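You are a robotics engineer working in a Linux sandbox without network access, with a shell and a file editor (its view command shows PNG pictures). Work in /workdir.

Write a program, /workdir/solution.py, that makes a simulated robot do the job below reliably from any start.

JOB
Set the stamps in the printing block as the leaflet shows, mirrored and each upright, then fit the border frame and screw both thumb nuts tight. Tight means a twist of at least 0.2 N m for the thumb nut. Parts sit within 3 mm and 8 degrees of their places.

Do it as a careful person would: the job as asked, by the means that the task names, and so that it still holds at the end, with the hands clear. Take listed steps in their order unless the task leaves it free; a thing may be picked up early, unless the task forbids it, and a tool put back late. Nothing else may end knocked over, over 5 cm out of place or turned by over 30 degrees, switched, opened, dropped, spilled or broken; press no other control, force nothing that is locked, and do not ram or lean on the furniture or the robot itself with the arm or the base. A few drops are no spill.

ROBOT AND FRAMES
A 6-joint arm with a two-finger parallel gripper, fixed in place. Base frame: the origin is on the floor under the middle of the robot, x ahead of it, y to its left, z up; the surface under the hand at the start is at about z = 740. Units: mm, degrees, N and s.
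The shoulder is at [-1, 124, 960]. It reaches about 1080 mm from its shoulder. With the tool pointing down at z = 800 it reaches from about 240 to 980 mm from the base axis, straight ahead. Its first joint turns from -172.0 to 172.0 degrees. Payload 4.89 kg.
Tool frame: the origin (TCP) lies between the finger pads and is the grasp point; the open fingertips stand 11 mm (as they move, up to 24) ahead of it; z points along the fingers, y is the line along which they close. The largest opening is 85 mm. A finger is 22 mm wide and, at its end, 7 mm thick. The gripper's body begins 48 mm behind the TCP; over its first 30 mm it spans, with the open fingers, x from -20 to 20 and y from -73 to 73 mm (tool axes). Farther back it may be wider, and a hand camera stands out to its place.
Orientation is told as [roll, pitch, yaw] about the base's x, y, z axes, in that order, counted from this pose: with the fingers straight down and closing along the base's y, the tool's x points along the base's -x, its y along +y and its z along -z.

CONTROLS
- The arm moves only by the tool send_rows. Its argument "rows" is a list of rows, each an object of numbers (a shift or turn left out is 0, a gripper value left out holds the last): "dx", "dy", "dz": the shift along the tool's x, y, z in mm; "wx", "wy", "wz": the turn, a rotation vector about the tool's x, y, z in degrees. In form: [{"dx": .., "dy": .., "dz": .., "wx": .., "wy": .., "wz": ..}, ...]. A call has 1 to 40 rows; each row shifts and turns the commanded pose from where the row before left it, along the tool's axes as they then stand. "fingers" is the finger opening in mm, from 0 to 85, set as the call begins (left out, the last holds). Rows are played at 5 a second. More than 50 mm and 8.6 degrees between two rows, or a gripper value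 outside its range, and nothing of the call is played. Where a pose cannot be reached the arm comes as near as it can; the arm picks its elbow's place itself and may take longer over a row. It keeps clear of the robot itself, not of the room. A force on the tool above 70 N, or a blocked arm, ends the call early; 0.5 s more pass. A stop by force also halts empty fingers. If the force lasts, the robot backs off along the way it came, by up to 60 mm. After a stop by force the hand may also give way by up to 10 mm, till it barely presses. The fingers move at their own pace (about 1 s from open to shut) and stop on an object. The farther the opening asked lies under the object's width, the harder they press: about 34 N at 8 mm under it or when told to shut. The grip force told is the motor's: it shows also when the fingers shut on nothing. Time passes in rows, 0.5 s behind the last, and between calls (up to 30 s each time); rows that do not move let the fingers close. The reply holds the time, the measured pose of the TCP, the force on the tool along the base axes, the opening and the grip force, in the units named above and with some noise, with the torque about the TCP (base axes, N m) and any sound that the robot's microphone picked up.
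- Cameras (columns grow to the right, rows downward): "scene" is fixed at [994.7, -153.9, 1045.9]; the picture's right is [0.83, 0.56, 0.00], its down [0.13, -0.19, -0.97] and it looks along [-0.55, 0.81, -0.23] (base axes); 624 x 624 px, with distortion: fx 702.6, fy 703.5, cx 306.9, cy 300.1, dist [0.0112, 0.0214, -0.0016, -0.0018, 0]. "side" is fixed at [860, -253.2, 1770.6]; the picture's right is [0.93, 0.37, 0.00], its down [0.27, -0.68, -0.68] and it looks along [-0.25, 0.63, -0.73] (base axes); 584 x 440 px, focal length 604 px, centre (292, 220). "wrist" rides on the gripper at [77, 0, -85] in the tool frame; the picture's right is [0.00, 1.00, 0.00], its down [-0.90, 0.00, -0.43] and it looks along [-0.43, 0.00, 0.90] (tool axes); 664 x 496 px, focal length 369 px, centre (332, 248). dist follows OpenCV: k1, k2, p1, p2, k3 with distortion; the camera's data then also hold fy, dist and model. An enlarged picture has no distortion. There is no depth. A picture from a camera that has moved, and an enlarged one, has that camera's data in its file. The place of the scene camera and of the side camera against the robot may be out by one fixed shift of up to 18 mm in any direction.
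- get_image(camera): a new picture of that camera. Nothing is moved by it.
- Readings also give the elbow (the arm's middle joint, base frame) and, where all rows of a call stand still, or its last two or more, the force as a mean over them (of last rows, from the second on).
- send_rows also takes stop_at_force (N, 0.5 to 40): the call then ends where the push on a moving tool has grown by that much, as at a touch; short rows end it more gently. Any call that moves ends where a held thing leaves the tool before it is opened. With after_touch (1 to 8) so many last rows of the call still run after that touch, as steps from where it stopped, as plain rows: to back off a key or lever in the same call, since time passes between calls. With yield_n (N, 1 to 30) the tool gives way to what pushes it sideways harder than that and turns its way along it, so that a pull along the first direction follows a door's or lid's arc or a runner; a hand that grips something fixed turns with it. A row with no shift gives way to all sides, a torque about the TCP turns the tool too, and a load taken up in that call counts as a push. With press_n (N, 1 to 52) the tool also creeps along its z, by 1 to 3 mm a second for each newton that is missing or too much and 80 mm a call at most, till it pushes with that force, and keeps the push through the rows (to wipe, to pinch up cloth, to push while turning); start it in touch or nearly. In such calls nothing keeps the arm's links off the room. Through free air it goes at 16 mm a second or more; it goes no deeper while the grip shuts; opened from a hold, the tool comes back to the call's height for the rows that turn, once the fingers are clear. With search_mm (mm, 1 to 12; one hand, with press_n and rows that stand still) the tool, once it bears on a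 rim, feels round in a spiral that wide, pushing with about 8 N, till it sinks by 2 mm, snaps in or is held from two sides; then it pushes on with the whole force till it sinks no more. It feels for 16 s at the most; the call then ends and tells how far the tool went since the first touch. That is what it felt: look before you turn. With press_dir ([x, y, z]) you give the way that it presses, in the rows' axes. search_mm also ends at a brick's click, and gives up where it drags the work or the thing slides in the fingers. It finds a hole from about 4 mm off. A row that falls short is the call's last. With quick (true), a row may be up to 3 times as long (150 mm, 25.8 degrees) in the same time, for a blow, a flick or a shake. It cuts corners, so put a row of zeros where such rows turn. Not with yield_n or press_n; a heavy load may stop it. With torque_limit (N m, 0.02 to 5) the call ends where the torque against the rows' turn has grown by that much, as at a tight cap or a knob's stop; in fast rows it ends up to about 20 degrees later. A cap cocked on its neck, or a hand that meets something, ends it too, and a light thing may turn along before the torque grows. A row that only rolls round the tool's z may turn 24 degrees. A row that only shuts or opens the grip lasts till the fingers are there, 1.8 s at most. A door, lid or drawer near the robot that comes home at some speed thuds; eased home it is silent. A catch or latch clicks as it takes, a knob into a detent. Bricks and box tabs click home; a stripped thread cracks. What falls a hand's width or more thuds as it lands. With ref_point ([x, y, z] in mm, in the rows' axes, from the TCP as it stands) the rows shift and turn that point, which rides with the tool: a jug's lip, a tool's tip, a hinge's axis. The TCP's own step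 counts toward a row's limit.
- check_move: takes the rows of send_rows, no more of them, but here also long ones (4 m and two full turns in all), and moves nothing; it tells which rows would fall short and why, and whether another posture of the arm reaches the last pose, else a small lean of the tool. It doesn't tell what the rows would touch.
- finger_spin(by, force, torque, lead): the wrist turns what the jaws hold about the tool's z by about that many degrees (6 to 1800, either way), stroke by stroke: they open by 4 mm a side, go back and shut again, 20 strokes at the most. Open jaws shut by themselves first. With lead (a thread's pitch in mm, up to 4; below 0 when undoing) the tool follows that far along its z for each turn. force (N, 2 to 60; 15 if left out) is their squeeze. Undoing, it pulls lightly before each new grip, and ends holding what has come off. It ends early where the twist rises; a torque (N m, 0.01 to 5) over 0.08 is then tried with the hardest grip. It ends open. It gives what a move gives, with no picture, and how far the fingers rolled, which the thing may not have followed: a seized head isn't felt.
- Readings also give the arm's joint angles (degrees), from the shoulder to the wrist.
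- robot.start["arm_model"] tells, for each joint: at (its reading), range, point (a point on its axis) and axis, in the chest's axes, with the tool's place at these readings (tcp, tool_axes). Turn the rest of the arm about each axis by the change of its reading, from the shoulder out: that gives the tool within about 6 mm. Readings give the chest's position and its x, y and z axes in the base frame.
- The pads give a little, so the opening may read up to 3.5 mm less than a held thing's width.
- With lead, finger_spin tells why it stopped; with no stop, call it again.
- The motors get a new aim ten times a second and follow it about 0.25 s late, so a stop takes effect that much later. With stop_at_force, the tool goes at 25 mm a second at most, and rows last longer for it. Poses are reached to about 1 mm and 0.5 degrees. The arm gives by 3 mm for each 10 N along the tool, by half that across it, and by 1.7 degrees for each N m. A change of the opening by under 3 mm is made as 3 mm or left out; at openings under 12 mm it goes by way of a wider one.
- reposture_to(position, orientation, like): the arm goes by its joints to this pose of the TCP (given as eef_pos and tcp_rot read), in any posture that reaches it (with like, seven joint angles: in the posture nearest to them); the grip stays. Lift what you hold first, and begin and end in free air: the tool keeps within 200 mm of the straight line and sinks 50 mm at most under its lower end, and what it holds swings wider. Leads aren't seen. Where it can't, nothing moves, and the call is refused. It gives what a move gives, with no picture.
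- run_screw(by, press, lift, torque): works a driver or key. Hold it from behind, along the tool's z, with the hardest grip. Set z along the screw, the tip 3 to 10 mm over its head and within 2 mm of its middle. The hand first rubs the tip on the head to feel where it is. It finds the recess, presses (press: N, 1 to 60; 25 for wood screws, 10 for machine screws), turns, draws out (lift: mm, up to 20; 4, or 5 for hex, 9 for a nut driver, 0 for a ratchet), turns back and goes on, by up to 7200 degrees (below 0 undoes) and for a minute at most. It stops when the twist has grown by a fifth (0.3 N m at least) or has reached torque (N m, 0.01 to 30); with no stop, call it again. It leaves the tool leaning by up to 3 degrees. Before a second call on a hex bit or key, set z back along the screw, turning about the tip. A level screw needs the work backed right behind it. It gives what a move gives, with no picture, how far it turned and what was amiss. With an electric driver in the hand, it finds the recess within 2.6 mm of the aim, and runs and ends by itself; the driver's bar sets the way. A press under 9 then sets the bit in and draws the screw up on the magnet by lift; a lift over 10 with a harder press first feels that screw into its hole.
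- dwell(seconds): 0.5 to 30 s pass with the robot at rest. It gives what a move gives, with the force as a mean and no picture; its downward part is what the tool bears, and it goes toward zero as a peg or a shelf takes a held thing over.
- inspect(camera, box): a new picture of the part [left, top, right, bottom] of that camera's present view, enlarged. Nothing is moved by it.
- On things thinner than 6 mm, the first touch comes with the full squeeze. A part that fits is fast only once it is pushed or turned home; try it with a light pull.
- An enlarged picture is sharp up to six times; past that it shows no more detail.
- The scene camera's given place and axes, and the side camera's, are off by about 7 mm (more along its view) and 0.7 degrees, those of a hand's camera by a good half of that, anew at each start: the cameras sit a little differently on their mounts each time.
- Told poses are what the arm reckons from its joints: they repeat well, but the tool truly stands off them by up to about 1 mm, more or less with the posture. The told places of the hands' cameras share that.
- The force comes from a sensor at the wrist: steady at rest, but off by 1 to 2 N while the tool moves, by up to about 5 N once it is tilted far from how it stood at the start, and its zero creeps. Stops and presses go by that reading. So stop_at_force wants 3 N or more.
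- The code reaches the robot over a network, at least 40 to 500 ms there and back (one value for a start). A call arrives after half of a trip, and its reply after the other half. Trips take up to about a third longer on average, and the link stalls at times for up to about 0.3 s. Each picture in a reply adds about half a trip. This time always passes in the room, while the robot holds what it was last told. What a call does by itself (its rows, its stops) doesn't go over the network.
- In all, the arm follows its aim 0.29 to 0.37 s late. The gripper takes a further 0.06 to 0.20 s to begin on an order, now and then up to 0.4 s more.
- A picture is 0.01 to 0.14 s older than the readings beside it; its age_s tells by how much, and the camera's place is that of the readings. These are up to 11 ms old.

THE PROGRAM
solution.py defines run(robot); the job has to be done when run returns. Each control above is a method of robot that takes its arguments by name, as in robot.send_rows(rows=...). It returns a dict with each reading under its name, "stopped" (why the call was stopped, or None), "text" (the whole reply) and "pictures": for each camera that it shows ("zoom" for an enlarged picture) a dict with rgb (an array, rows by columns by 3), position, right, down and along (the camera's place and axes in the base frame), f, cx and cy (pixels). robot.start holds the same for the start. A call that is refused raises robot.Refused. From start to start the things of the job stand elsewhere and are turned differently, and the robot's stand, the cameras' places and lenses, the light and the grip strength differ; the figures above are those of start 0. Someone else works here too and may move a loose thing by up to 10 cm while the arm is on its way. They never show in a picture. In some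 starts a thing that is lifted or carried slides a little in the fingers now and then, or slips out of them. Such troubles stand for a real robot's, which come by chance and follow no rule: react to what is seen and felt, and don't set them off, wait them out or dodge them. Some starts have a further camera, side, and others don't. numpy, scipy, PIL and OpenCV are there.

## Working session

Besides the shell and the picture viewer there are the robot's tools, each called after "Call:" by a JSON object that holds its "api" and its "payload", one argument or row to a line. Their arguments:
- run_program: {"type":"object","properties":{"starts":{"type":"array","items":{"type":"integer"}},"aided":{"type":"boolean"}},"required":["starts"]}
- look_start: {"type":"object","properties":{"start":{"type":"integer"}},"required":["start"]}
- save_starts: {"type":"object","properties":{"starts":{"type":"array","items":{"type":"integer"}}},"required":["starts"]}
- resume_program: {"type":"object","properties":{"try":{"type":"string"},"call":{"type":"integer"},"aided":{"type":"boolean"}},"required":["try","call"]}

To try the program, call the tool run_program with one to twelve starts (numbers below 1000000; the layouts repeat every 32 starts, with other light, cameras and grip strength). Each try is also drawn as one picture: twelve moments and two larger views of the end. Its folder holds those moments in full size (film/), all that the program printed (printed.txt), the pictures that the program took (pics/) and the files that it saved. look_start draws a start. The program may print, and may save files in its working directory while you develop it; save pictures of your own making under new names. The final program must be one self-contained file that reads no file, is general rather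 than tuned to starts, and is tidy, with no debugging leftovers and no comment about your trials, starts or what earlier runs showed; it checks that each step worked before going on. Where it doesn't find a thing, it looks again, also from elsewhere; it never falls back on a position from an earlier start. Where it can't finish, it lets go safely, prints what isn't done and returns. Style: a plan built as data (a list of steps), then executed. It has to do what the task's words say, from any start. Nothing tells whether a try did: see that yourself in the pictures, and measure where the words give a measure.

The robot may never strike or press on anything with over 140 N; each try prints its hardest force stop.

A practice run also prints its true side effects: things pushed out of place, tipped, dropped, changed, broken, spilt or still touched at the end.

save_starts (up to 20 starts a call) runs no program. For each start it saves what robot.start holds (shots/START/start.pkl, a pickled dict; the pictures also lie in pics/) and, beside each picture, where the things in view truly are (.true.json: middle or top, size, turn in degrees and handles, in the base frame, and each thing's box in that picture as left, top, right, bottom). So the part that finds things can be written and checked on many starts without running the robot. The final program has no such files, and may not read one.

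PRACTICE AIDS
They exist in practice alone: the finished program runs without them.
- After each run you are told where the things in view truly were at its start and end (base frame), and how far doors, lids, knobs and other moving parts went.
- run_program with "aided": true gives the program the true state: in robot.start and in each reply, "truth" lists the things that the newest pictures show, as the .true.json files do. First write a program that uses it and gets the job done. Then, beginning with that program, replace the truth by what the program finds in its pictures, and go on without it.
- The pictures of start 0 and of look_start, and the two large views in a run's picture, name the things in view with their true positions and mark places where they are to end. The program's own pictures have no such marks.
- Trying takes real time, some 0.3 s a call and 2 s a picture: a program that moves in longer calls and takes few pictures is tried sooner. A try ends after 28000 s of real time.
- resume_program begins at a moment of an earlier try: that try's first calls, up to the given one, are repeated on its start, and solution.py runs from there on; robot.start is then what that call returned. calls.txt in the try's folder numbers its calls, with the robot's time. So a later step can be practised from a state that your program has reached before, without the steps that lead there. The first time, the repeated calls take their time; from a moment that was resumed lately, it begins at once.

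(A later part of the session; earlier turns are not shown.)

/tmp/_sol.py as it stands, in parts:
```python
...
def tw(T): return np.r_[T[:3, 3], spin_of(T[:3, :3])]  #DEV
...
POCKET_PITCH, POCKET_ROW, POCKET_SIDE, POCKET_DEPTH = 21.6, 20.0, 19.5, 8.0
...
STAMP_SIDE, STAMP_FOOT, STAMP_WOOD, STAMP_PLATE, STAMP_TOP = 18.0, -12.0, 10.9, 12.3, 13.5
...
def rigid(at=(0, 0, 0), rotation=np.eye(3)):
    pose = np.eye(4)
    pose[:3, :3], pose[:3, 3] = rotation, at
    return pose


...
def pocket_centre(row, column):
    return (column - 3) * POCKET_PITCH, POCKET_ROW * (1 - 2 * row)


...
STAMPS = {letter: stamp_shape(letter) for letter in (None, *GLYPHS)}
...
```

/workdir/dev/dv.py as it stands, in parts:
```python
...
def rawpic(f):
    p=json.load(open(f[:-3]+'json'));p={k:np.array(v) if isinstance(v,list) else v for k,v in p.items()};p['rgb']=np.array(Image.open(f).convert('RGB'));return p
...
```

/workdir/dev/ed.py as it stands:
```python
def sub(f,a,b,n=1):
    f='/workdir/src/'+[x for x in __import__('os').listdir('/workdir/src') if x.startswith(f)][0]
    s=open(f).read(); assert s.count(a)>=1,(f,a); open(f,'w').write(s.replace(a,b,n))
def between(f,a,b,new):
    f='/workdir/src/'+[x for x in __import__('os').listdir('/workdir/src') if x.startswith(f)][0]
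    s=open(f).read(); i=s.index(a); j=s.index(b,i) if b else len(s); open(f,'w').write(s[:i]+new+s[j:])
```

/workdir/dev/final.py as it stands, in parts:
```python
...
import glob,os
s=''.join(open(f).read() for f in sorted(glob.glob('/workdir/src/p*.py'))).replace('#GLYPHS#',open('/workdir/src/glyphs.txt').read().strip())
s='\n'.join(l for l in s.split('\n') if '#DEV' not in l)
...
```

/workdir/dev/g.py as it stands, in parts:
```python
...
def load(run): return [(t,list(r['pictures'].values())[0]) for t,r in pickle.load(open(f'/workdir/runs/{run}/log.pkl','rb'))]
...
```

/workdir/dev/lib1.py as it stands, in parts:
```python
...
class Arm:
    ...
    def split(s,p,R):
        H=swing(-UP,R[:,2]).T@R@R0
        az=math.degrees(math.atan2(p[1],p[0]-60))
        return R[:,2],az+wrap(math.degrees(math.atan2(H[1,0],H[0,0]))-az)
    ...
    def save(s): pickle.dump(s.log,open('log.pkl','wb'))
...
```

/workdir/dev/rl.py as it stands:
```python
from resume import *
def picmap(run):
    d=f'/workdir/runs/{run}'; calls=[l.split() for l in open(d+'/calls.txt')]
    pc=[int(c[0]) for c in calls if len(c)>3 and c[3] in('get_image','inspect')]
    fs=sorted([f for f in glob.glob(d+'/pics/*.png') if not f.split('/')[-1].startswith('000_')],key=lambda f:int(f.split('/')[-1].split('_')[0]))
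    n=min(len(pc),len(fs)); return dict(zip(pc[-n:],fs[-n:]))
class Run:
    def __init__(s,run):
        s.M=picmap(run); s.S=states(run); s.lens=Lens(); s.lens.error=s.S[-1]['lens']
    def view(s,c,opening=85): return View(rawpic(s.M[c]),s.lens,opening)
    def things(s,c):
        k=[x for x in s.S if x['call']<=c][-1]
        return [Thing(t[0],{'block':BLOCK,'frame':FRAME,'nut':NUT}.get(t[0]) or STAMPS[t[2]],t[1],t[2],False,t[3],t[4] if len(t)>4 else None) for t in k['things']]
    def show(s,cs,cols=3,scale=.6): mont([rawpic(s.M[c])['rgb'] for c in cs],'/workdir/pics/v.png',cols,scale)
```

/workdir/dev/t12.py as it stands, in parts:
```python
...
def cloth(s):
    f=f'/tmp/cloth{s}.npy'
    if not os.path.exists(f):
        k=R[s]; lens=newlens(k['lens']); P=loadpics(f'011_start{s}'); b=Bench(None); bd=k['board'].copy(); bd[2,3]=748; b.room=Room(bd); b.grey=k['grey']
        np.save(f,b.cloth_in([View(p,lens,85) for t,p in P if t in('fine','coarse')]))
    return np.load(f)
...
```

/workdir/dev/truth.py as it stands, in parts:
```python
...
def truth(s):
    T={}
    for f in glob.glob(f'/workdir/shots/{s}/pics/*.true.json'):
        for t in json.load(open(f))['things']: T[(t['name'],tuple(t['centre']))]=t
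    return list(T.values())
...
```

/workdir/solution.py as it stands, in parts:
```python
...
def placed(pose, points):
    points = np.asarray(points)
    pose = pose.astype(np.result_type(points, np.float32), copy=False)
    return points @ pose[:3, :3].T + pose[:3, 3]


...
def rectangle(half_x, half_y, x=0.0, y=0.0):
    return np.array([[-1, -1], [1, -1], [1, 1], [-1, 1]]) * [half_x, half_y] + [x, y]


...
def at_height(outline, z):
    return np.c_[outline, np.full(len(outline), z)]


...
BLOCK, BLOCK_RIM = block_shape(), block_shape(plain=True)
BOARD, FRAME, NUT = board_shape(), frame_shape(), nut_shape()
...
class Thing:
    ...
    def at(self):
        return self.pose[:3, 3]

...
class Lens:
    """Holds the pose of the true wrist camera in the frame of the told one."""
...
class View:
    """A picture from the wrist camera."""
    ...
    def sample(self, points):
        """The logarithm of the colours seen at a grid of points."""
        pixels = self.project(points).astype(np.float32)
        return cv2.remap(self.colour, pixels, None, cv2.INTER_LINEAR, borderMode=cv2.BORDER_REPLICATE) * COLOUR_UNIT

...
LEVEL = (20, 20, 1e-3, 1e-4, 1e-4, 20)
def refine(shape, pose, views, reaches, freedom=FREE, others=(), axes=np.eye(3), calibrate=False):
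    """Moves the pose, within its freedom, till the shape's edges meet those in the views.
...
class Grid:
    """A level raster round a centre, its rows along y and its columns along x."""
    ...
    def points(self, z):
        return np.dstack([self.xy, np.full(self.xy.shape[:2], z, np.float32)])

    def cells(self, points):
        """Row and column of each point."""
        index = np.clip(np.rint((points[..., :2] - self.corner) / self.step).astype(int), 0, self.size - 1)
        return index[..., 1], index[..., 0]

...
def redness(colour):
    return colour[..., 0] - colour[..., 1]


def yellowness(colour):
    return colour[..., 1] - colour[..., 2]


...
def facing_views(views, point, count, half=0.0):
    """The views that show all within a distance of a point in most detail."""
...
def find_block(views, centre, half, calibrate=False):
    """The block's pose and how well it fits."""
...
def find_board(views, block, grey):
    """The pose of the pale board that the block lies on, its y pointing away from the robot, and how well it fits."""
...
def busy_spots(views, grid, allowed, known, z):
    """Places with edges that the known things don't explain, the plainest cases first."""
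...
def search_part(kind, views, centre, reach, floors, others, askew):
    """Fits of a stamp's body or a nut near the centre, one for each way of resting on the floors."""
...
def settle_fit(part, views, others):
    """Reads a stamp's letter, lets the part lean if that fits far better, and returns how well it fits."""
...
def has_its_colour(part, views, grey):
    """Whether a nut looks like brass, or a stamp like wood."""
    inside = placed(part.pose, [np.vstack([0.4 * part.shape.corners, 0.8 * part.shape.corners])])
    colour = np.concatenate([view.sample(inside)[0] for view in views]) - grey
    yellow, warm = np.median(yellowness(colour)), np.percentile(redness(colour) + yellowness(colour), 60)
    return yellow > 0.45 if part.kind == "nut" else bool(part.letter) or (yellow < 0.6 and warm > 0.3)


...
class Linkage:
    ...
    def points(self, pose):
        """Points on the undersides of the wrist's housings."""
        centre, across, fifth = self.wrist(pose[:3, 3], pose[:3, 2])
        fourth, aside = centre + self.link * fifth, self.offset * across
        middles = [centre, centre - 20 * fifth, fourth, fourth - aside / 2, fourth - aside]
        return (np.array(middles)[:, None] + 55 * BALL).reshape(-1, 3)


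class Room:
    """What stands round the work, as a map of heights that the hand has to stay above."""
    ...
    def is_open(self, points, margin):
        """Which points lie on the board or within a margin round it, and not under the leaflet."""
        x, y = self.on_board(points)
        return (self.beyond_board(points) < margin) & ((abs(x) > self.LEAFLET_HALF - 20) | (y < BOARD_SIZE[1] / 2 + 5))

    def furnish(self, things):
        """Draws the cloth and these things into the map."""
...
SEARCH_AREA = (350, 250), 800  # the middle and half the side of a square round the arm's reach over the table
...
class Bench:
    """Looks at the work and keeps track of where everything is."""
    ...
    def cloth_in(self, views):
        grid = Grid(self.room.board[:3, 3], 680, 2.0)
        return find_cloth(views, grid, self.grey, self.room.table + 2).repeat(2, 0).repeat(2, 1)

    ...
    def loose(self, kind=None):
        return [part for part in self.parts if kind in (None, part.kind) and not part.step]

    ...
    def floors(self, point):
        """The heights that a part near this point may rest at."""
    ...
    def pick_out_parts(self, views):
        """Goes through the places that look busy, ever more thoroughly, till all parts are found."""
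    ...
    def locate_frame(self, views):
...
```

```bash
cd /workdir; sed -n '664,816p;1139,1342p;1409,1437p' solution.py
```

```text
def busy_spots(views, grid, allowed, known, z):
    """Places with edges that the known things don't explain, the plainest cases first."""
    points, maps = grid.points(z), []
    for view in views:
        steep = np.linalg.norm(grid.xy - np.float32(view.eye[:2]), axis=2) < 1.33 * (view.eye[2] - z)
        seen = grid.seen_by(view, z) & steep
        colour = cv2.GaussianBlur(view.sample(points), (0, 0), 0.7)
        edges = np.sqrt(sum((np.gradient(colour, axis=axis) ** 2).sum(2) for axis in (0, 1)))
        counted = seen & allowed
        for thing in known:
            for solid in thing.shape.solids:
                rays = placed(thing.pose, solid.corners) - view.eye
                shadow = view.eye + rays * (z - view.eye[2]) / rays[:, 2:]
                behind = grid.covered(shadow, 3)
                if thing.kind == "board":
                    behind &= ~ndimage.binary_erosion(behind, iterations=round(10 / grid.step))
                counted &= ~behind
        busy = cv2.GaussianBlur((np.clip(edges / 0.07 - 0.7, 0, 1) * counted).astype(np.float32), (0, 0), 7 / grid.step)
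        maps.append(np.where(ndimage.minimum_filter(seen, round(16 / grid.step)), busy, np.inf)[::2, ::2].copy())
    maps = np.array(maps)
    maps.sort(0)
    count = np.isfinite(maps).sum(0)
    busy = np.where(count > 0, np.take_along_axis(maps, (count // 3)[None], 0)[0], 0)
    peaks = (busy == ndimage.maximum_filter(busy, round(10 / grid.step))) & (busy > 0.03)
    return points[::2, ::2][peaks][np.argsort(-busy[peaks])].astype(float)


class EdgeMap:
    """How strongly edges of each of eight directions run through the part of a view round a point."""
    GRAIN = 0.75

    def __init__(self, view, centre, half):
        self.view, self.size = view, round(2 * half / self.GRAIN)
        self.zoom = np.linalg.norm(view.eye - centre) / view.focal / self.GRAIN
        self.corner = view.project(centre) * self.zoom - self.size / 2
        smooth = cv2.GaussianBlur(view.colour * COLOUR_UNIT, (0, 0), 0.5 / self.zoom)
        patch = cv2.warpAffine(smooth, np.c_[np.eye(2) * self.zoom, -self.corner], (self.size,) * 2,
                               borderMode=cv2.BORDER_REPLICATE)
        down, right = np.gradient(patch, axis=(0, 1))
        change = np.array([np.linalg.norm(down * math.cos(a) - right * math.sin(a), axis=2)
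                           for a in np.arange(8) * np.pi / 8])
        across = np.maximum(change - np.roll(change, 4, 0), 0)
        self.strength = ndimage.gaussian_filter(across / (across + 0.03), (0, 0.8, 0.8)).astype(np.float32)

    def support(self, shape, pose, shifts):
        """The mean edge strength along the shape's edges, for each shift of the pose."""
        points = visible_edges(shape, pose, self.view.eye)
        at = placed(pose, points["at"])
        pixels = self.view.project(at)
        runs = self.view.project(at + points["along"] @ pose[:3, :3].T) - pixels
        direction = np.rint(np.arctan2(runs[:, 1], runs[:, 0]) * 8 / np.pi).astype(int) % 8
        moves = self.view.project(pose[:3, 3] + shifts) - self.view.project(pose[:3, 3])
        cells = ((pixels * self.zoom - self.corner + 0.5).astype(np.float32)
                 + (moves * self.zoom).astype(np.float32)[:, None]).astype(np.int32).clip(0, self.size - 1)
        return self.strength[direction, cells[..., 1], cells[..., 0]].mean(1)


def attitudes(kind, askew):
    """Groups of turns in which a loose part may rest: flat on a face, or leaning in any way."""
    def turns(tilts, bearings, rolls=(0,)):
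        return [Rotation.from_euler("ZYZ", angles, degrees=True).as_matrix()
                for angles in itertools.product(bearings, tilts, rolls)]
    if kind == "nut" and askew:
        return [turns([tilt], range(0, 360, 20)) for tilt in (18, 36, 54, 72, 108, 126, 144, 162)]
    if kind == "nut":
        return [turns([0], [0]), turns([180], [0]), turns([90], range(0, 360, 12))]
    if askew:
        return [turns([tilt], range(0, 360, step), range(0, 90, 15))
                for tilt, step in ((16, 45), (34, 30), (54, 20), (72, 18), (90, 18))]
    return [turns([0], range(0, 90, 6)), turns([90], range(0, 180, 6))]


def search_part(kind, views, centre, reach, floors, others, askew):
    """Fits of a stamp's body or a nut near the centre, one for each way of resting on the floors."""
    shape = NUT if kind == "nut" else STAMPS[None]
    maps = [EdgeMap(view, centre, reach + 35) for view in views]
    steps = centred(reach, 2.0 if askew else 1.5)
    heights = np.arange(min(floors), max(floors) + 5, 3) if askew else floors
    fits = []
    for group, levels in itertools.product(attitudes(kind, askew), [heights] if askew else [[z] for z in heights]):
        shifts, guesses = np.array(list(itertools.product(steps, steps, np.subtract(levels, levels[0])))), []
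        for rotation in group:
            pose = rigid((*centre[:2], levels[0] - (shape.corners @ rotation[2]).min()), rotation)
            support = sum(edge_map.support(shape, pose, shifts) for edge_map in maps)
            guesses.append((support.max(), shifted(pose, shifts[support.argmax()])))
        pose = max(guesses, key=lambda guess: guess[0])[1]
        fits.append(refine(shape, pose, views, (2.5, 2, 1.5, 1), ASKEW if askew else RESTING, others))
    fits.sort(key=lambda fit: -fit[1])
    return [Thing(kind, shape, pose) for pose, share in fits[:3] if share > max(0.3, fits[0][1] - 0.25)]


def settle_fit(part, views, others):
    """Reads a stamp's letter, lets the part lean if that fits far better, and returns how well it fits."""
    def fitted(reaches, freedom):
        refitted = replace(part, pose=refine(part.shape, part.pose, views, reaches, freedom, others)[0])
        if part.kind == "stamp":
            read_stamp(refitted, views, others)
        refitted.pose, share = refine(refitted.shape, refitted.pose, views, (1.5, 1, 1), freedom, others)
        return refitted, share + 0.1 * bool(refitted.letter)

    part_flat, share = fitted((1.5,), RESTING)
    part.letter, part.shape, part.pose = part_flat.letter, part_flat.shape, part_flat.pose
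    leaning, leaning_share = fitted((3, 2.5, 2, 1.5), ASKEW)
    if leaning_share > share + 0.08:
        part.letter, part.shape, part.pose, share = leaning.letter, leaning.shape, leaning.pose, leaning_share - 0.08
    shown = [view.shows(placed(part.pose, visible_edges(part.shape, part.pose, view.eye)["at"]), others).mean()
             for view in views]
    return share * min(1.0, np.mean(shown) / 0.6)


def has_its_colour(part, views, grey):
    """Whether a nut looks like brass, or a stamp like wood."""
    inside = placed(part.pose, [np.vstack([0.4 * part.shape.corners, 0.8 * part.shape.corners])])
    colour = np.concatenate([view.sample(inside)[0] for view in views]) - grey
    yellow, warm = np.median(yellowness(colour)), np.percentile(redness(colour) + yellowness(colour), 60)
    return yellow > 0.45 if part.kind == "nut" else bool(part.letter) or (yellow < 0.6 and warm > 0.3)


FACE = Grid((0, 0), 10.0, 0.25)


@functools.cache
def glyph_picture(letter, quarters):
    """A letter turned by so many quarter turns, as it shows on the raster FACE."""
    rings = [np.rint((ring @ spin(UP * 90 * quarters)[:2, :2].T - FACE.corner) / FACE.step * 16).astype(np.int32)
             for ring in glyph_outlines(letter)]
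    picture = cv2.fillPoly(np.zeros((FACE.size,) * 2, np.float32), rings, 1.0, shift=4)
    return cv2.GaussianBlur(picture, (0, 0), 1.2)[7:-6, 7:-6]


def read_stamp(stamp, views, others):
    """Finds the stamp's letter and turns its frame to match. A blank end tells where the letter isn't."""
    readings = []
    for end in (stamp.pose, stamp.pose @ rigid(rotation=spin(EX * 180))):
        face, scores, weights = placed(end, FACE.points(STAMP_TOP - 0.6)), [], []
        for view in views:
            facing = unit(view.eye - face[40, 40]) @ end[:3, 2]
            if facing > 0.3 and view.shows(face[20:61:20, 20:61:20].reshape(-1, 3), others).all():
                red = redness(view.sample(face))
                inked = np.clip((np.percentile(red[12:-12, 12:-12], 90) - np.percentile(red, 15)) / 0.15 - 1, 0, 1)
                likeness = [[cv2.matchTemplate(red, glyph_picture(letter, quarters), cv2.TM_CCOEFF_NORMED).max()
                             for quarters in range(4)] for letter in GLYPHS]
                scores.append(inked * np.array(likeness))
                weights.append(facing ** 2)
        readings.append((end, np.average(scores, 0, weights) if scores else np.full((1, 1), 0.35)))
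    end, scores = max(readings, key=lambda reading: reading[1].max())
    index, quarters = np.unravel_index(scores.argmax(), scores.shape)
    stamp.letter = list(GLYPHS)[index] if scores.max() > 0.7 else None
    stamp.shape, stamp.pose = STAMPS[stamp.letter], end @ rigid(rotation=spin(UP * 90 * quarters))


# ---------------------------------------------------------------- what is known about the work

POSSIBLE, LIKELY, SURE, CERTAIN = 0.5, 0.62, 0.68, 0.8  # how well a part's shape fits its pictures
OFF_SEAT = {"stamp": 2.5, "frame": 3.0, "nut": 3.5}  # how far from its seat a fitted part may show
SEARCH_AREA = (350, 250), 800  # the middle and half the side of a square round the arm's reach over the table
# The first look round and a wider second one: rings (radius, outward lean) and bearings of the hand.
SWEEPS = [([(440, -3), (510, 23)], (85, 60, 35, 10)), ([(500, 5)], (-70, -40, -10, 20, 45, 70, 95))]


def is_among(point, things, distance):
    return any(np.linalg.norm((thing.at - point)[:2]) < distance for thing in things)


def is_at(part, pose):
    """Whether the part has this pose, as near as the job asks and the pictures can tell."""
    distance, angle = apart(part.pose, pose)
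    angle = angle_between(part.axis, pose[:3, 2]) if part.kind == "nut" else angle
    return distance < OFF_SEAT[part.kind] and angle < 7


class Bench:
    """Looks at the work and keeps track of where everything is."""

    def __init__(self, arm):
        self.arm, self.room, self.grey = arm, None, None
        self.block = self.frame = None
        self.parts = []  # stamps and nuts
        self.overview, self.scans = [], 0

    @property
    def things(self):
        return [thing for thing in (self.block, self.frame, *self.parts) if thing]

    @property
    def fitted(self):
        return [thing for thing in self.things if thing.step]

    def others(self, thing):
        return [other for other in self.things if other is not thing]

    def forget(self, thing):
        self.parts = [part for part in self.parts if part is not thing]
        self.frame = None if thing is self.frame else self.frame

    def remember(self, thing):
        if thing.kind == "frame":
            self.frame = thing
        else:
            self.parts.append(thing)
        self.room.furnish(self.things)

    def sweep(self, rings, bearings):
        """Pictures from high up, all round the robot's front."""
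        arm, base, views = self.arm, self.arm.linkage.base, []
        for k, (radius, lean) in enumerate(rings):
            for way in bearings[::1 - 2 * (k % 2)]:
                now = bearing(arm.aim[:3, 3] - base)
                for via in np.linspace(now, way, 2 + int(abs(way - now) / 31))[bool(views):]:
                    at = base * [1, 1, 0] + radius * level(via) + UP * (TABLE_HEIGHT + 300)
                    with contextlib.suppress(NoWay):
                        arm.travel(rigid(at, spin(UP * via) @ spin(EY * -lean) @ POINTING_DOWN), fingers=85)
                views.append(arm.view())
        return views

    def get_bearings(self):
        """Finds the block and the board under it."""
        views = []
        for rings, bearings in SWEEPS:
            views += self.sweep(rings, bearings)
            pose, share = find_block(views, *SEARCH_AREA)
            if share > 0.25:
                self.block = Thing("block", BLOCK, pose)
                self.grey = np.median([view.sample(placed(pose, at_height(rectangle(95, 45), 0))[None])[0]
                                       for view in facing_views(views, self.block.at, 2)], (0, 1))
                board, share = find_board(views, self.block, self.grey)
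                if share > 0.3:
                    self.arm.room = self.room = Room(board)
                    self.room.cloth = self.cloth_in(views)
                    self.room.furnish(self.things)
                    self.overview = views
                    return
        raise Trouble("the block and the board aren't to be seen")

    def cloth_in(self, views):
        grid = Grid(self.room.board[:3, 3], 680, 2.0)
        return find_cloth(views, grid, self.grey, self.room.table + 2).repeat(2, 0).repeat(2, 1)

    def calibrate(self):
        """Finds how the camera sits on the hand, from views of the block from many sides."""
        out, views = bearing(self.block.at - self.arm.linkage.base), []
        for turn, side, aside, height in ((0, 180, 100, 310), (0, 180, 190, 190), (60, 240, 80, 215),
                                          (115, 280, 150, 200), (-60, 120, 80, 215), (-115, 80, 150, 200)):
            self.arm.face(self.block.at, aside * level(out + side) + UP * height, out + turn)
            views += [self.arm.view(), self.arm.close_up(self.block.at, 75)]
        pose, share = find_block(views, self.block.at, 260, calibrate=True)
        if share < 0.68:
            raise Trouble("the block doesn't fit its pictures")
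        self.block.pose = pose
        board, _ = refine(BOARD, self.room.board, self.overview + views[::2], (14, 10, 6, 4, 3), LEVEL, [self.block])
        self.arm.room = self.room = Room(board)
        self.room.cloth = self.cloth_in(self.overview)
        self.room.furnish(self.things)

    def scan(self, attempt):
        """Detailed pictures of the whole board and the table round it, from other places at each attempt."""
        views, board, (width, height) = [], self.room.board, self.arm.picture_size
        across, along = ((0, 0), (45, 60), (-45, -60))[attempt % 3]
        for k, x in enumerate(np.linspace(340, -340, 5) + along):
            for y in np.array((-170, -20, 130))[::1 - 2 * (k % 2)] + across:
                try:
                    self.arm.face(placed(board, (x, y, 0)), board[:3, :3] @ (0, -80, 320), bearing(board[:, 1]))
                except NoWay:
                    continue
                views += [self.arm.view((left, 0, left + width * 2 / 3, height * 2 / 3)) for left in (0, width / 3)]
        return views

    def loose(self, kind=None):
        return [part for part in self.parts if kind in (None, part.kind) and not part.step]

    def missing(self):
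        """The kinds of parts of which some aren't accounted for."""
        counts = {"stamp": len(LETTERS), "nut": 2}
        return [kind for kind in counts if sum(part.kind == kind for part in self.parts) < counts[kind]]

    def over_block(self, points, margin=0.0):
        local = placed(inverse(self.block.pose), points)
        return (abs(local[..., :2]) < np.array(BLOCK_SIZE[:2]) / 2 + margin).all(-1)

    def stud_under(self, part):
        """The x of the stud that a nut sits on, if it does."""
        x, y, _ = placed(inverse(self.block.pose), part.at)
        centred_on_it = math.hypot(abs(x) - STUD_X, y) < 3.5 and angle_between(part.axis, self.block.axis) < 12
        return math.copysign(STUD_X, x) if part.kind == "nut" and centred_on_it else None

    def floors(self, point):
        """The heights that a part near this point may rest at."""
        around = point + at_height(circle(20, corners=8), 0)
        heights, on_block = set(self.room.floor(around)), self.over_block(around)
        if on_block.any():
            x, y, _ = placed(inverse(self.block.pose), point)
            levels = [0, -POCKET_DEPTH] + [STAMP_TOP - STAMP_FOOT - POCKET_DEPTH] * bool(self.fitted)
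            if math.hypot(abs(x) - STUD_X, y) < 25:
                levels = [0, TAB_THICK, (TAB_THICK + STUD_HEIGHT) / 2, STUD_HEIGHT - 1]
            heights = (set() if on_block.all() else heights) | {placed(self.block.pose, (x, y, z))[2] for z in levels}
        return sorted(heights)

    def identify(self, kinds, views, point, reach, askew, others):
        """The stamp or nut that fits best near the point, if any does, and how well."""
        best = None, 0.0
        for kind in kinds:
            for part in search_part(kind, views, point, reach, self.floors(point), others, askew):
                share = settle_fit(part, views, others)
                clear = all(np.linalg.norm(part.at - other.at) > 16 for other in others if other in self.parts)
                if share > best[1] and clear and has_its_colour(part, views, self.grey):
                    best = part, share
        return best

    def close_views(self, point, offsets, half):
        views = []
        for offset in offsets:
            try:
                self.arm.face(point, offset)
            except NoWay:
                continue
            views.append(self.arm.close_up(point, half))
        if not views:
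            raise Trouble("the camera can't get a view there")
        return views

    def study(self, part):
        """Looks closely at a stamp or nut from several sides. Tells whether it is really there."""
        out, others = bearing(part.at - self.arm.linkage.base), self.others(part)
        sides = [100 * level(out + 110), 20 * level(out + 180), 100 * level(out + 250)]
        if abs(part.axis[2]) < 0.7:
            sides = [130 * level(bearing(part.axis)), sides[1], -130 * level(bearing(part.axis))]
        views = self.close_views(part.at, [side + 165 * UP for side in sides], 32)
        best = replace(part)
        best_share = settle_fit(best, views, others)
        for askew in (False, True):
            if best_share < CERTAIN:
                found, share = self.identify([part.kind], views, part.at, 14, askew, others)
                best, best_share = (found, share) if share > best_share else (best, best_share)
        part.pose, part.shape, part.letter, part.studied = best.pose, best.shape, best.letter, True
        return best_share > LIKELY

    def pick_out_parts(self, views):
        """Goes through the places that look busy, ever more thoroughly, till all parts are found."""
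        board = Thing("board", BOARD, self.room.board)
        grid, ruled_out = Grid(board.at, 540, 1.0), []
        within = self.room.is_open(grid.points(0), 170)
        cloth = self.room.cloth[self.room.grid.cells(grid.points(0))]
        bare = within & ~ndimage.binary_dilation(cloth, iterations=4)
        rim = within & ~ndimage.binary_erosion(cloth, iterations=25)
        for allowed, whole, count, askew in ((bare, True, 26, False), (bare, True, 12, False), (bare, True, 4, True),
                                             (rim, False, 50, False), (rim, True, 8, True)):
            known = self.things + [board] if whole else self.parts + [board]
            for spot in busy_spots(views, grid, allowed, known, self.room.table + 17)[:count] if self.missing() else ():
                near = facing_views(views, spot, 5, 16)
                if not self.missing() or len(near) < 2 or is_among(spot, self.parts, 17):
                    continue
                part, share = self.identify(self.missing(), near, spot, 18, askew, self.things)
                if share > POSSIBLE and not is_among(part.at, ruled_out, 8):
                    (self.parts if share > SURE or self.study(part) else ruled_out).append(part)

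    def is_still_there(self, part, views):
        near, refitted = facing_views(views, part.at, 5, 16), replace(part)
        share = settle_fit(refitted, near, self.others(part)) if near else 0.0
        return (share > POSSIBLE and refitted.letter in (part.letter, None)) or self.study(part)

    def take_stock(self):
        """Looks over the whole board, keeps what is still where it was, and searches for the rest."""
        for _ in range(2):
            views = self.scan(self.scans)
            self.scans += 1
            self.room.cloth = self.cloth_in(self.overview + views)
            if not self.refit_block(facing_views(views, self.block.at, 6)):
                pose, share = find_block(views, self.block.at, 330)
                if share < 0.25:
                    raise Trouble("the block isn't to be seen")
                self.move_block(pose)
            if self.fitted:
                self.check_fitted()
            if self.frame not in self.fitted:
                self.locate_frame(views)
            self.room.furnish(self.things)
            for part in self.loose():
                if not self.is_still_there(part, views):
                    self.forget(part)
            self.pick_out_parts(views)
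            self.room.furnish(self.things)
            if self.frame and not self.missing():
                return
```

```bash
cd /workdir/dev; cat > t28.py <<'E'
from rl import *
run='028_start114'; M=picmap(run); cs=sorted(M); P=np.array([669,311,749.])
out=[]
for c in cs:
    j=json.load(open(M[c][:-3]+'json')); d=P-np.array(j['position']); z=d@j['along']
    if z<=0: continue
    u=j['cx']+j['f']*(d@j['right'])/z; v=j['cy']+j['f']*(d@j['down'])/z
    w,h=Image.open(M[c]).size
    if 0<u<w and 0<v<h: out.append((c,u,v,j['f']/z))
print([(c,round(k,1)) for c,u,v,k in out])
from PIL import ImageDraw
sel=out[:24]; im=Image.new('RGB',(260*6,260*4))
for i,(c,u,v,k) in enumerate(sel):
    t=Image.open(M[c]).convert('RGB').crop((int(u-45*k),int(v-45*k),int(u+45*k),int(v+45*k))).resize((260,260),Image.BICUBIC).rotate(180); ImageDraw.Draw(t).text((3,3),str(c),fill='white'); im.paste(t,(i%6*260,i//6*260))
im.save('/workdir/pics/v.png')
E
python3 t28.py
```

```text
[(5, np.float64(0.9)), (7, np.float64(0.8)), (9, np.float64(0.8)), (11, np.float64(0.9)), (13, np.float64(0.9)), (37, np.float64(1.4)), (38, np.float64(1.4)), (40, np.float64(1.7)), (41, np.float64(1.7)), (49, np.float64(1.7)), (52, np.float64(1.5)), (88, np.float64(1.5)), (89, np.float64(1.5)), (91, np.float64(1.8)), (92, np.float64(1.8)), (100, np.float64(1.9)), (103, np.float64(1.5)), (106, np.float64(1.5)), (282, np.float64(1.6)), (283, np.float64(1.6)), (285, np.float64(2.0)), (291, np.float64(1.6)), (337, np.float64(1.4)), (338, np.float64(1.4)), (340, np.float64(1.7)), (341, np.float64(1.7)), (349, np.float64(1.7)), (352, np.float64(1.4)), (389, np.float64(1.5)), (390, np.float64(1.5)), (392, np.float64(1.8)), (393, np.float64(1.8)), (401, np.float64(1.9)), (404, np.float64(1.5)), (407, np.float64(1.5)), (444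, np.float64(1.6)), (445, np.float64(1.6)), (447, np.float64(2.0)), (453, np.float64(1.6)), (493, np.float64(1.4)), (494, np.float64(1.4)), (496, np.float64(1.7)), (497, np.float64(1.7)), (505, np.float64(1.7)), (508, np.float64(1.4)), (545, np.float64(1.5)), (546, np.float64(1.5)), (548, np.float64(1.8)), (549, np.float64(1.8)), (557, np.float64(1.8)), (560, np.float64(1.5)), (563, np.float64(1.5)), (600, np.float64(1.6)), (601, np.float64(1.6)), (603, np.float64(2.0)), (609, np.float64(1.6)), (655, np.float64(1.4)), (656, np.float64(1.4)), (658, np.float64(1.7)), (659, np.float64(1.7)), (667, np.float64(1.7)), (670, np.float64(1.4)), (707, np.float64(1.5)), (708, np.float64(1.5)), (710, np.float64(1.8)), (711, np.float64(1.8)), (719, np.float64(1.8)), (722, np.float64(1.5)), (725, np.float64(1.5)), (762, np.float64(1.6)), (763, np.float64(1.6)), (765, np.float64(2.0)), (771, np.float64(1.6)), (817, np.float64(1.4)), (818, np.float64(1.4)), (820, np.float64(1.7)), (821, np.float64(1.7)), (829, np.float64(1.7)), (832, np.float64(1.4)), (869, np.float64(1.5)), (870, np.float64(1.5)), (872, np.float64(1.8)), (873, np.float64(1.8)), (881, np.float64(1.8)), (884, np.float64(1.5)), (887, np.float64(1.5)), (936, np.float64(1.6)), (937, np.float64(1.6)), (939, np.float64(2.0)), (945, np.float64(1.6)), (985, np.float64(1.4)), (986, np.float64(1.4)), (988, np.float64(1.7)), (989, np.float64(1.7)), (997, np.float64(1.7)), (1000, np.float64(1.4))]
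```

View /workdir/pics/v.png

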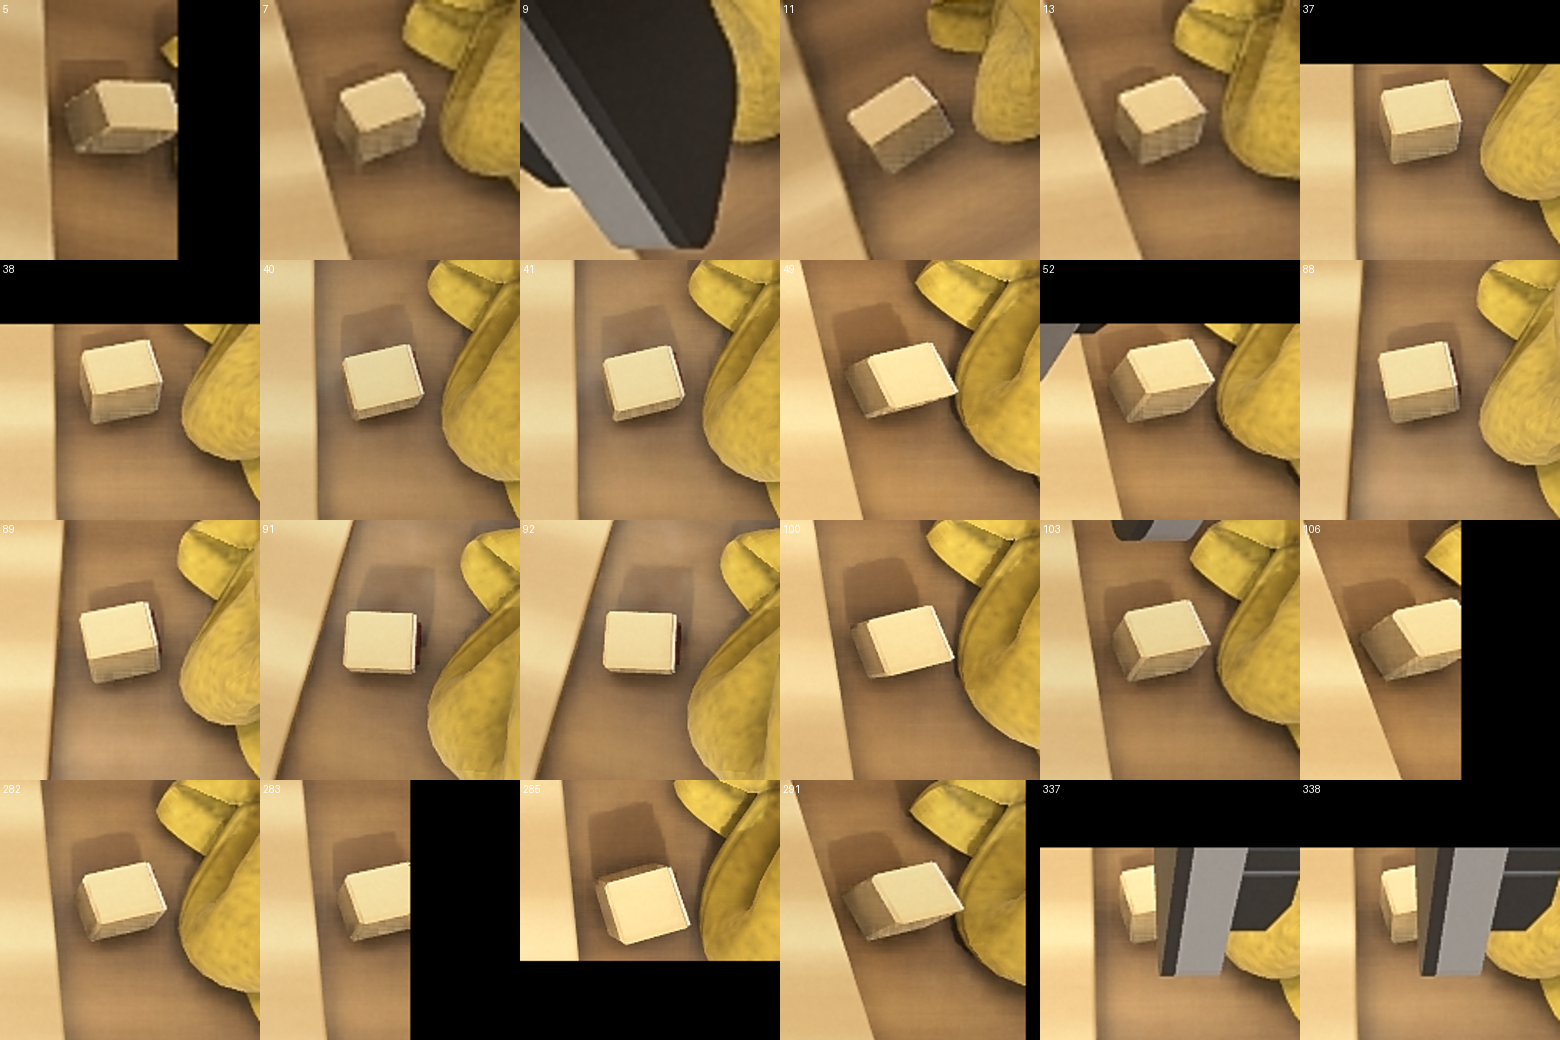

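```bash
cd /workdir/dev; cat > t29.py <<'E'
from rl import *
import types
run='028_start114'; M=picmap(run); cs=sorted(M); lens=Lens(); V=lambda c,o=85:View(rawpic(M[c]),lens,o)
ov=[V(c) for c in cs[:8]]
pose,_=find_block(ov,*SEARCH_AREA)
block=Thing('block',BLOCK,pose)
grey=np.median([view.sample(placed(pose, at_height(rectangle(95, 45), 0))[None])[0] for view in facing_views(ov, block.at, 2)], (0, 1))
board,sh=find_board(ov,block,grey)
cal=[V(c) for c in cs[8:20]]
pose,share=find_block(cal,pose[:3,3],260,calibrate=True); block.pose=pose
board,_=refine(BOARD,board,ov+cal[::2],(14,10,6,4,3),LEVEL,[block])
b=Bench(None); b.block=block; b.grey=grey; b.room=Room(board); b.overview=ov
print('grey',grey,'board',tw(board))
views=[V(c) for c in cs[20:50]]; print(cs[20:50])
b.room.cloth=b.cloth_in(ov+views); b.room.furnish(b.things)
P=np.array([669,311,757.])
print('cloth at stamp',b.room.cloth[b.room.grid.cells(P[None])])
B=Thing('board',BOARD,board); grid=Grid(B.at,540,1.0)
within=b.room.is_open(grid.points(0),170); cloth=b.room.cloth[b.room.grid.cells(grid.points(0))]
bare=within&~ndimage.binary_dilation(cloth,iterations=4)
sp=busy_spots(views,grid,bare,[block,B],b.room.table+17)
d=np.linalg.norm(sp[:,:2]-P[:2],axis=1); print('spots near',[(i,sp[i]) for i in np.where(d<30)[0]],len(sp))
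near=facing_views(views,P,5,16)
for part in search_part('stamp',near,P,18,b.floors(P),b.things,False):
    s=settle_fit(part,near,b.things)
    inside = placed(part.pose, [np.vstack([0.4 * part.shape.corners, 0.8 * part.shape.corners])])
    colour = np.concatenate([view.sample(inside)[0] for view in near]) - grey
    print(part.at,part.axis,part.letter,round(s,2),'yellow',np.median(yellowness(colour)),'warm',np.percentile(redness(colour)+yellowness(colour),60),has_its_colour(part,near,grey))
E
python3 t29.py; sed -n '552,558p;652,663p' ../solution.py; grep -n "has_its_colour" ../solution.py; ls ../runs/*/states.pkl | wc -l
```

```text
grey [4.67 4.65 4.54] board [422.31 595.13 748.    -0.     0.   -44.92]
[37, 38, 40, 41, 43, 44, 46, 47, 49, 50, 52, 53, 55, 56, 58, 59, 61, 62, 64, 65, 67, 68, 70, 71, 73, 74, 76, 77, 79, 80]
cloth at stamp [False]
spots near [(np.int64(28), array([666.31, 301.13, 757.  ])), (np.int64(34), array([698.31, 309.13, 757.  ]))] 74
[668.33 313.19 751.21] [ 0.84 -0.54  0.02] None 0.67 yellow 0.18119955 warm 0.27463037 False
[664.87 314.07 751.65] [ 0.  0. -1.] None 0.45 yellow 0.18404984 warm 0.27799016 False
def redness(colour):
    return colour[..., 0] - colour[..., 1]


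def yellowness(colour):
    return colour[..., 1] - colour[..., 2]

def find_cloth(views, grid, grey, z):
    """The cells that the yellow cloth covers: those that no view sees bare."""
    points, yellow, bare = grid.points(z), np.zeros(grid.xy.shape[:2]), np.zeros(grid.xy.shape[:2])
    for view in views:
        seen, is_yellow = grid.seen_by(view, z), yellowness(view.sample(points) - grey) > 0.55
        is_yellow = ndimage.binary_fill_holes(is_yellow & seen)
        yellow += is_yellow
        bare += seen & ~is_yellow
    size = round(36 / grid.step)
    disc = cv2.getStructuringElement(cv2.MORPH_ELLIPSE, (size, size))
    cloth = ndimage.binary_fill_holes((yellow > 0) & (bare <= yellow / 4))
    return cv2.morphologyEx(cloth.astype(np.uint8), cv2.MORPH_OPEN, disc) > 0
776:def has_its_colour(part, views, grey):
1292:                if share > best[1] and clear and has_its_colour(part, views, self.grey):
29
```

```bash
cd /workdir/dev; cat truth.py | head -30; nproc; cat > t30.py <<'E'
from rl import *
import re
def one(run):
    M=picmap(run); cs=sorted(M); lens=Lens(); V=lambda c,o=85:View(rawpic(M[c]),lens,o)
    ov=[V(c) for c in cs[:8]]
    pose,_=find_block(ov,*SEARCH_AREA); block=Thing('block',BLOCK,pose)
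    grey=np.median([view.sample(placed(pose, at_height(rectangle(95, 45), 0))[None])[0] for view in facing_views(ov, block.at, 2)], (0, 1))
    cal=[V(c) for c in cs[8:20]]
    pose,share=find_block(cal,pose[:3,3],260,calibrate=True)
    views=[V(c) for c in cs[20:50] if M[c].endswith('zoom.png')]
    def val(T,shape=STAMPS[None]):
        near=facing_views(views,T[:3,3],5,16)
        if len(near)<2: return np.nan,np.nan
        inside = placed(T, [np.vstack([0.4 * shape.corners, 0.8 * shape.corners])])
        c = np.concatenate([view.sample(inside)[0] for view in near]) - grey
        return np.median(yellowness(c)),np.percentile(redness(c)+yellowness(c),60)
    pk=np.array([val(pose@rigid((*pocket_centre(r,c),z))) for r in (0,1) for c in range(7) for z in (-POCKET_DEPTH-STAMP_FOOT,10)])
    T=truth(int(run.split('start')[1])%32)
    T=T if isinstance(T,list) else list(T.values())
    ly=[];st=[]
    for t in T:
        if 'stamp' not in t['name']: continue
        p=np.array(t['middle'],float); (ly if p[2]<756 else st).append(val(rigid(p)))
    ly=np.array(ly).reshape(-1,2); st=np.array(st)
    print(run,'grey r %.2f y %.2f'%(redness(grey),yellowness(grey)),'| pockets warm max %.2f'%np.nanmax(pk[:,1]),'| lying warm',ly[:,1],'yellow',ly[:,0],'| standing min %.2f'%np.nanmin(st[:,1]),flush=True)
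for run in sys.argv[1:]:
    try: one(run)
    except Exception as e: print(run,'ERR',repr(e))
E
python3 t30.py 028_start114
```

```text
import json,glob,pickle
def truth(s):
    T={}
    for f in glob.glob(f'/workdir/shots/{s}/pics/*.true.json'):
        for t in json.load(open(f))['things']: T[(t['name'],tuple(t['centre']))]=t
    return list(T.values())
def start(s): return pickle.load(open(f'/workdir/shots/{s}/start.pkl','rb'))
2
028_start114 ERR KeyError('middle')
```

```bash
cd /workdir/dev; sed -i "s/t\['middle'\]/t['centre']/" t30.py; R=$(ls ../runs | grep "^02[458]_"); A=$(echo "$R" | head -18); B=$(echo "$R" | tail -n +19); (OMP_NUM_THREADS=1 timeout 560 python3 t30.py $A > /tmp/a.txt &  OMP_NUM_THREADS=1 timeout 560 python3 t30.py $B > /tmp/b.txt; wait); cat /tmp/a.txt /tmp/b.txt
```

```text
024_start33 grey r 0.01 y 0.03 | pockets warm max -0.05 | lying warm [0.52 0.47] yellow [0.36 0.32] | standing min 0.43
024_start36 grey r -0.05 y 0.06 | pockets warm max nan | lying warm [nan nan] yellow [nan nan] | standing min nan
024_start41 grey r -0.00 y 0.07 | pockets warm max -0.02 | lying warm [0.52 0.54] yellow [0.23 0.33] | standing min 0.40
024_start45 grey r 0.02 y 0.06 | pockets warm max -0.00 | lying warm [0.6  0.52 0.5  0.43] yellow [0.19 0.15 0.17 0.26] | standing min 0.26
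024_start55 grey r -0.01 y 0.10 | pockets warm max -0.03 | lying warm [0.41 0.49] yellow [0.25 0.28] | standing min 0.44
024_start56 grey r -0.02 y 0.05 | pockets warm max 0.00 | lying warm [0.49] yellow [0.29] | standing min 0.38
024_start57 grey r 0.02 y 0.04 | pockets warm max 0.00 | lying warm [] yellow [] | standing min 0.50
024_start58 grey r -0.00 y 0.02 | pockets warm max 0.02 | lying warm [0.56] yellow [0.33] | standing min 0.42
024_start59 grey r -0.08 y -0.00 | pockets warm max 0.03 | lying warm [0.6] yellow [0.18] | standing min 0.44
024_start60 grey r -0.02 y 0.02 | pockets warm max -0.02 | lying warm [0.49 0.57 0.6 ] yellow [0.28 0.32 0.34] | standing min 0.40
024_start62 grey r -0.03 y 0.02 | pockets warm max -0.01 | lying warm [0.48] yellow [0.28] | standing min 0.48
024_start63 grey r 0.02 y 0.06 | pockets warm max -0.00 | lying warm [0.47 0.51 0.61] yellow [0.29 0.16 0.24] | standing min 0.52
025_start34 grey r -0.02 y 0.04 | pockets warm max 0.02 | lying warm [0.52 0.58 0.57] yellow [0.18 0.35 0.35] | standing min 0.48
025_start39 grey r -0.04 y 0.01 | pockets warm max 0.03 | lying warm [0.55 0.64 0.56] yellow [0.34 0.23 0.14] | standing min 0.51
025_start40 grey r -0.02 y 0.02 | pockets warm max 0.00 | lying warm [0.52 0.65] yellow [0.3  0.19] | standing min 0.48
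025_start42 grey r -0.01 y 0.04 | pockets warm max 0.00 | lying warm [0.49] yellow [0.17] | standing min 0.32
025_start43 grey r -0.02 y 0.04 | pockets warm max 0.00 | lying warm [0.59 0.56] yellow [0.35 0.34] | standing min 0.34
025_start46 grey r -0.01 y 0.09 | pockets warm max -0.01 | lying warm [0.45 0.47 0.4 ] yellow [0.27 0.29 0.25] | standing min 0.39
025_start47 grey r 0.05 y 0.08 | pockets warm max -0.01 | lying warm [0.49 0.49] yellow [0.17 0.13] | standing min 0.30
025_start51 grey r 0.06 y 0.07 | pockets warm max -0.01 | lying warm [0.53] yellow [0.33] | standing min 0.37
025_start61 grey r 0.00 y 0.07 | pockets warm max 0.02 | lying warm [0.46] yellow [0.28] | standing min 0.44
025_start64 grey r 0.01 y 0.04 | pockets warm max -0.00 | lying warm [0.52 0.5  0.52] yellow [0.15 0.31 0.31] | standing min 0.39
025_start68 grey r 0.01 y 0.07 | pockets warm max 0.02 | lying warm [0.6  0.56] yellow [0.18 0.17] | standing min 0.48
025_start95 grey r -0.07 y 0.02 | pockets warm max 0.02 | lying warm [0.49 0.49 0.61] yellow [0.3  0.16 0.23] | standing min 0.48
028_start101 grey r -0.04 y 0.04 | pockets warm max 0.02 | lying warm [] yellow [] | standing min 0.49
028_start102 grey r 0.02 y 0.07 | pockets warm max -0.00 | lying warm [0.52 0.47] yellow [0.12 0.29] | standing min 0.45
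028_start106 grey r -0.02 y 0.01 | pockets warm max 0.01 | lying warm [0.45] yellow [0.17] | standing min 0.34
028_start108 grey r -0.03 y 0.06 | pockets warm max -0.00 | lying warm [0.52] yellow [0.16] | standing min 0.49
028_start112 grey r 0.00 y 0.06 | pockets warm max 0.02 | lying warm [0.55 0.62] yellow [0.33 0.36] | standing min 0.50
028_start113 grey r -0.00 y 0.08 | pockets warm max 0.01 | lying warm [0.47 0.51] yellow [0.28 0.31] | standing min 0.43
028_start114 grey r 0.02 y 0.12 | pockets warm max -0.06 | lying warm [0.27 0.48 0.51] yellow [0.18 0.07 0.1 ] | standing min 0.34
028_start116 grey r -0.06 y 0.00 | pockets warm max 0.00 | lying warm [0.62 0.56] yellow [0.37 0.35] | standing min 0.39
028_start117 grey r -0.04 y 0.04 | pockets warm max 0.02 | lying warm [0.55 0.49] yellow [0.33 0.29] | standing min 0.39
028_start118 grey r 0.01 y 0.02 | pockets warm max 0.01 | lying warm [0.55] yellow [0.35] | standing min 0.42
028_start127 grey r 0.00 y 0.06 | pockets warm max 0.00 | lying warm [0.49 0.58 0.64] yellow [0.29 0.16 0.22] | standing min 0.51
028_start99 grey r -0.01 y 0.04 | pockets warm max 0.00 | lying warm [0.55 0.63 0.6 ] yellow [0.34 0.19 0.35] | standing min 0.53/workdir/dev/t30.py:25: RuntimeWarning: All-NaN slice encountered
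  print(run,'grey r %.2f y %.2f'%(redness(grey),yellowness(grey)),'| pockets warm max %.2f'%np.nanmax(pk[:,1]),'| lying warm',ly[:,1],'yellow',ly[:,0],'| standing min %.2f'%np.nanmin(st[:,1]),flush=True)
```

```bash
cd /workdir/dev; python3 - <<'E'
from ed import *
import glob,os
f=[os.path.basename(f)[:2] for f in glob.glob('/workdir/src/p*.py') if 'warm > 0.3' in open(f).read()][0]
sub(f,'warm > 0.3','warm > 0.15')
E
python3 final.py; diff final_v3.py ../solution.py; cat > t31.py <<'E'
from rl import *
def one(run):
    M=picmap(run); cs=sorted(M); lens=Lens(); V=lambda c,o=85:View(rawpic(M[c]),lens,o)
    ov=[V(c) for c in cs[:8]]
    pose,_=find_block(ov,*SEARCH_AREA); block=Thing('block',BLOCK,pose)
    grey=np.median([view.sample(placed(pose, at_height(rectangle(95, 45), 0))[None])[0] for view in facing_views(ov, block.at, 2)], (0, 1))
    board,sh=find_board(ov,block,grey)
    cal=[V(c) for c in cs[8:20]]
    block.pose,share=find_block(cal,pose[:3,3],260,calibrate=True)
    board,_=refine(BOARD,board,ov+cal[::2],(14,10,6,4,3),LEVEL,[block])
    b=Bench(None); b.block=block; b.grey=grey; b.room=Room(board); b.overview=ov
    views=[V(c) for c in cs[20:50] if M[c].endswith('zoom.png')]
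    b.room.cloth=b.cloth_in(ov+views); b.locate_frame(views); b.room.furnish(b.things)
    T=[t for t in truth(int(run.split('start')[1])%32) if 'stamp' in t['name']]
    real=lambda p:min(np.linalg.norm(p.at[:2]-t['centre'][:2]) for t in T)<8
    asked=[]
    def study(p): asked.append((p.kind,real(p))); return p.kind=='nut' or real(p)
    b.study=study
    b.pick_out_parts(views)
    ny=[]
    for p in b.loose('nut'):
        near=facing_views(views,p.at,5,16); inside=placed(p.pose,[np.vstack([.4*p.shape.corners,.8*p.shape.corners])])
        ny.append(round(float(np.median(yellowness(np.concatenate([v.sample(inside)[0] for v in near])-grey))),2))
    print(run,'stamps',len(b.loose('stamp')),'of',len(T),'false',[p.at.round() for p in b.loose('stamp') if not real(p)],'studied',[(k,bool(r)) for k,r in asked],'nut yellow',ny,flush=True)
for run in sys.argv[1:]:
    try: one(run)
    except Exception as e: print(run,'ERR',repr(e),flush=True)
E
(OMP_NUM_THREADS=1 timeout 570 python3 t31.py 028_start114 024_start55 025_start46 025_start47 024_start45 025_start42 028_start106 025_start39 028_start99 > /tmp/a.txt &  OMP_NUM_THREADS=1 timeout 570 python3 t31.py 028_start113 025_start51 028_start102 025_start43 028_start116 024_start59 028_start127 025_start64 028_start117 > /tmp/b.txt; wait); cat /tmp/a.txt /tmp/b.txt
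```

```text
unused local find_work {'step'}
unused local inspect {'step'}
2003 lines
781c781
<     return yellow > 0.45 if part.kind == "nut" else bool(part.letter) or (yellow < 0.6 and warm > 0.3)
---
>     return yellow > 0.45 if part.kind == "nut" else bool(part.letter) or (yellow < 0.6 and warm > 0.15)
028_start114 stamps 14 of 14 false [] studied [('stamp', True), ('nut', False)] nut yellow [0.7]
024_start55 stamps 14 of 14 false [] studied [('stamp', True), ('nut', False)] nut yellow [0.63, 0.67]
025_start46 stamps 14 of 14 false [] studied [('nut', False), ('stamp', True), ('stamp', True), ('nut', False), ('stamp', True)] nut yellow [0.73, 0.6]
025_start47 stamps 14 of 14 false [] studied [('stamp', True), ('nut', False), ('nut', False)] nut yellow [0.7, 0.73]
024_start45 stamps 14 of 14 false [] studied [] nut yellow [0.73]
025_start42 stamps 14 of 14 false [] studied [('nut', False), ('nut', False), ('stamp', True)] nut yellow [0.72, 0.73]
028_start106 stamps 12 of 14 false [] studied [('nut', False), ('nut', False)] nut yellow [0.72, 0.79]
025_start39 stamps 14 of 14 false [] studied [] nut yellow [0.75, 0.74]
028_start99 stamps 14 of 14 false [] studied [('nut', False), ('stamp', True)] nut yellow [0.72, 0.72]
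028_start113 stamps 14 of 14 false [] studied [('stamp', True), ('stamp', True), ('nut', False), ('stamp', True)] nut yellow [0.61]
025_start51 stamps 14 of 14 false [] studied [('nut', False), ('stamp', True), ('nut', False)] nut yellow [0.64, 0.63]
028_start102 stamps 14 of 14 false [] studied [('stamp', True), ('nut', False)] nut yellow [0.73, 0.72]
025_start43 stamps 14 of 14 false [] studied [('stamp', True), ('nut', False), ('nut', False), ('stamp', True), ('stamp', True)] nut yellow [0.7, 0.71]
028_start116 stamps 14 of 14 false [] studied [('nut', False), ('stamp', True), ('stamp', True), ('nut', False), ('stamp', True)] nut yellow [0.73, 0.73]
024_start59 stamps 14 of 14 false [] studied [('nut', False), ('stamp', True), ('nut', False)] nut yellow [0.73, 0.69]
028_start127 stamps 14 of 14 false [] studied [('nut', False), ('stamp', True), ('nut', False)] nut yellow [0.71, 0.72]
025_start64 stamps 14 of 14 false [] studied [('nut', False), ('stamp', True), ('stamp', True), ('stamp', True)] nut yellow [0.71]
028_start117 stamps 14 of 14 false [] studied [('nut', False), ('stamp', True)] nut yellow [0.74, 0.71]
```

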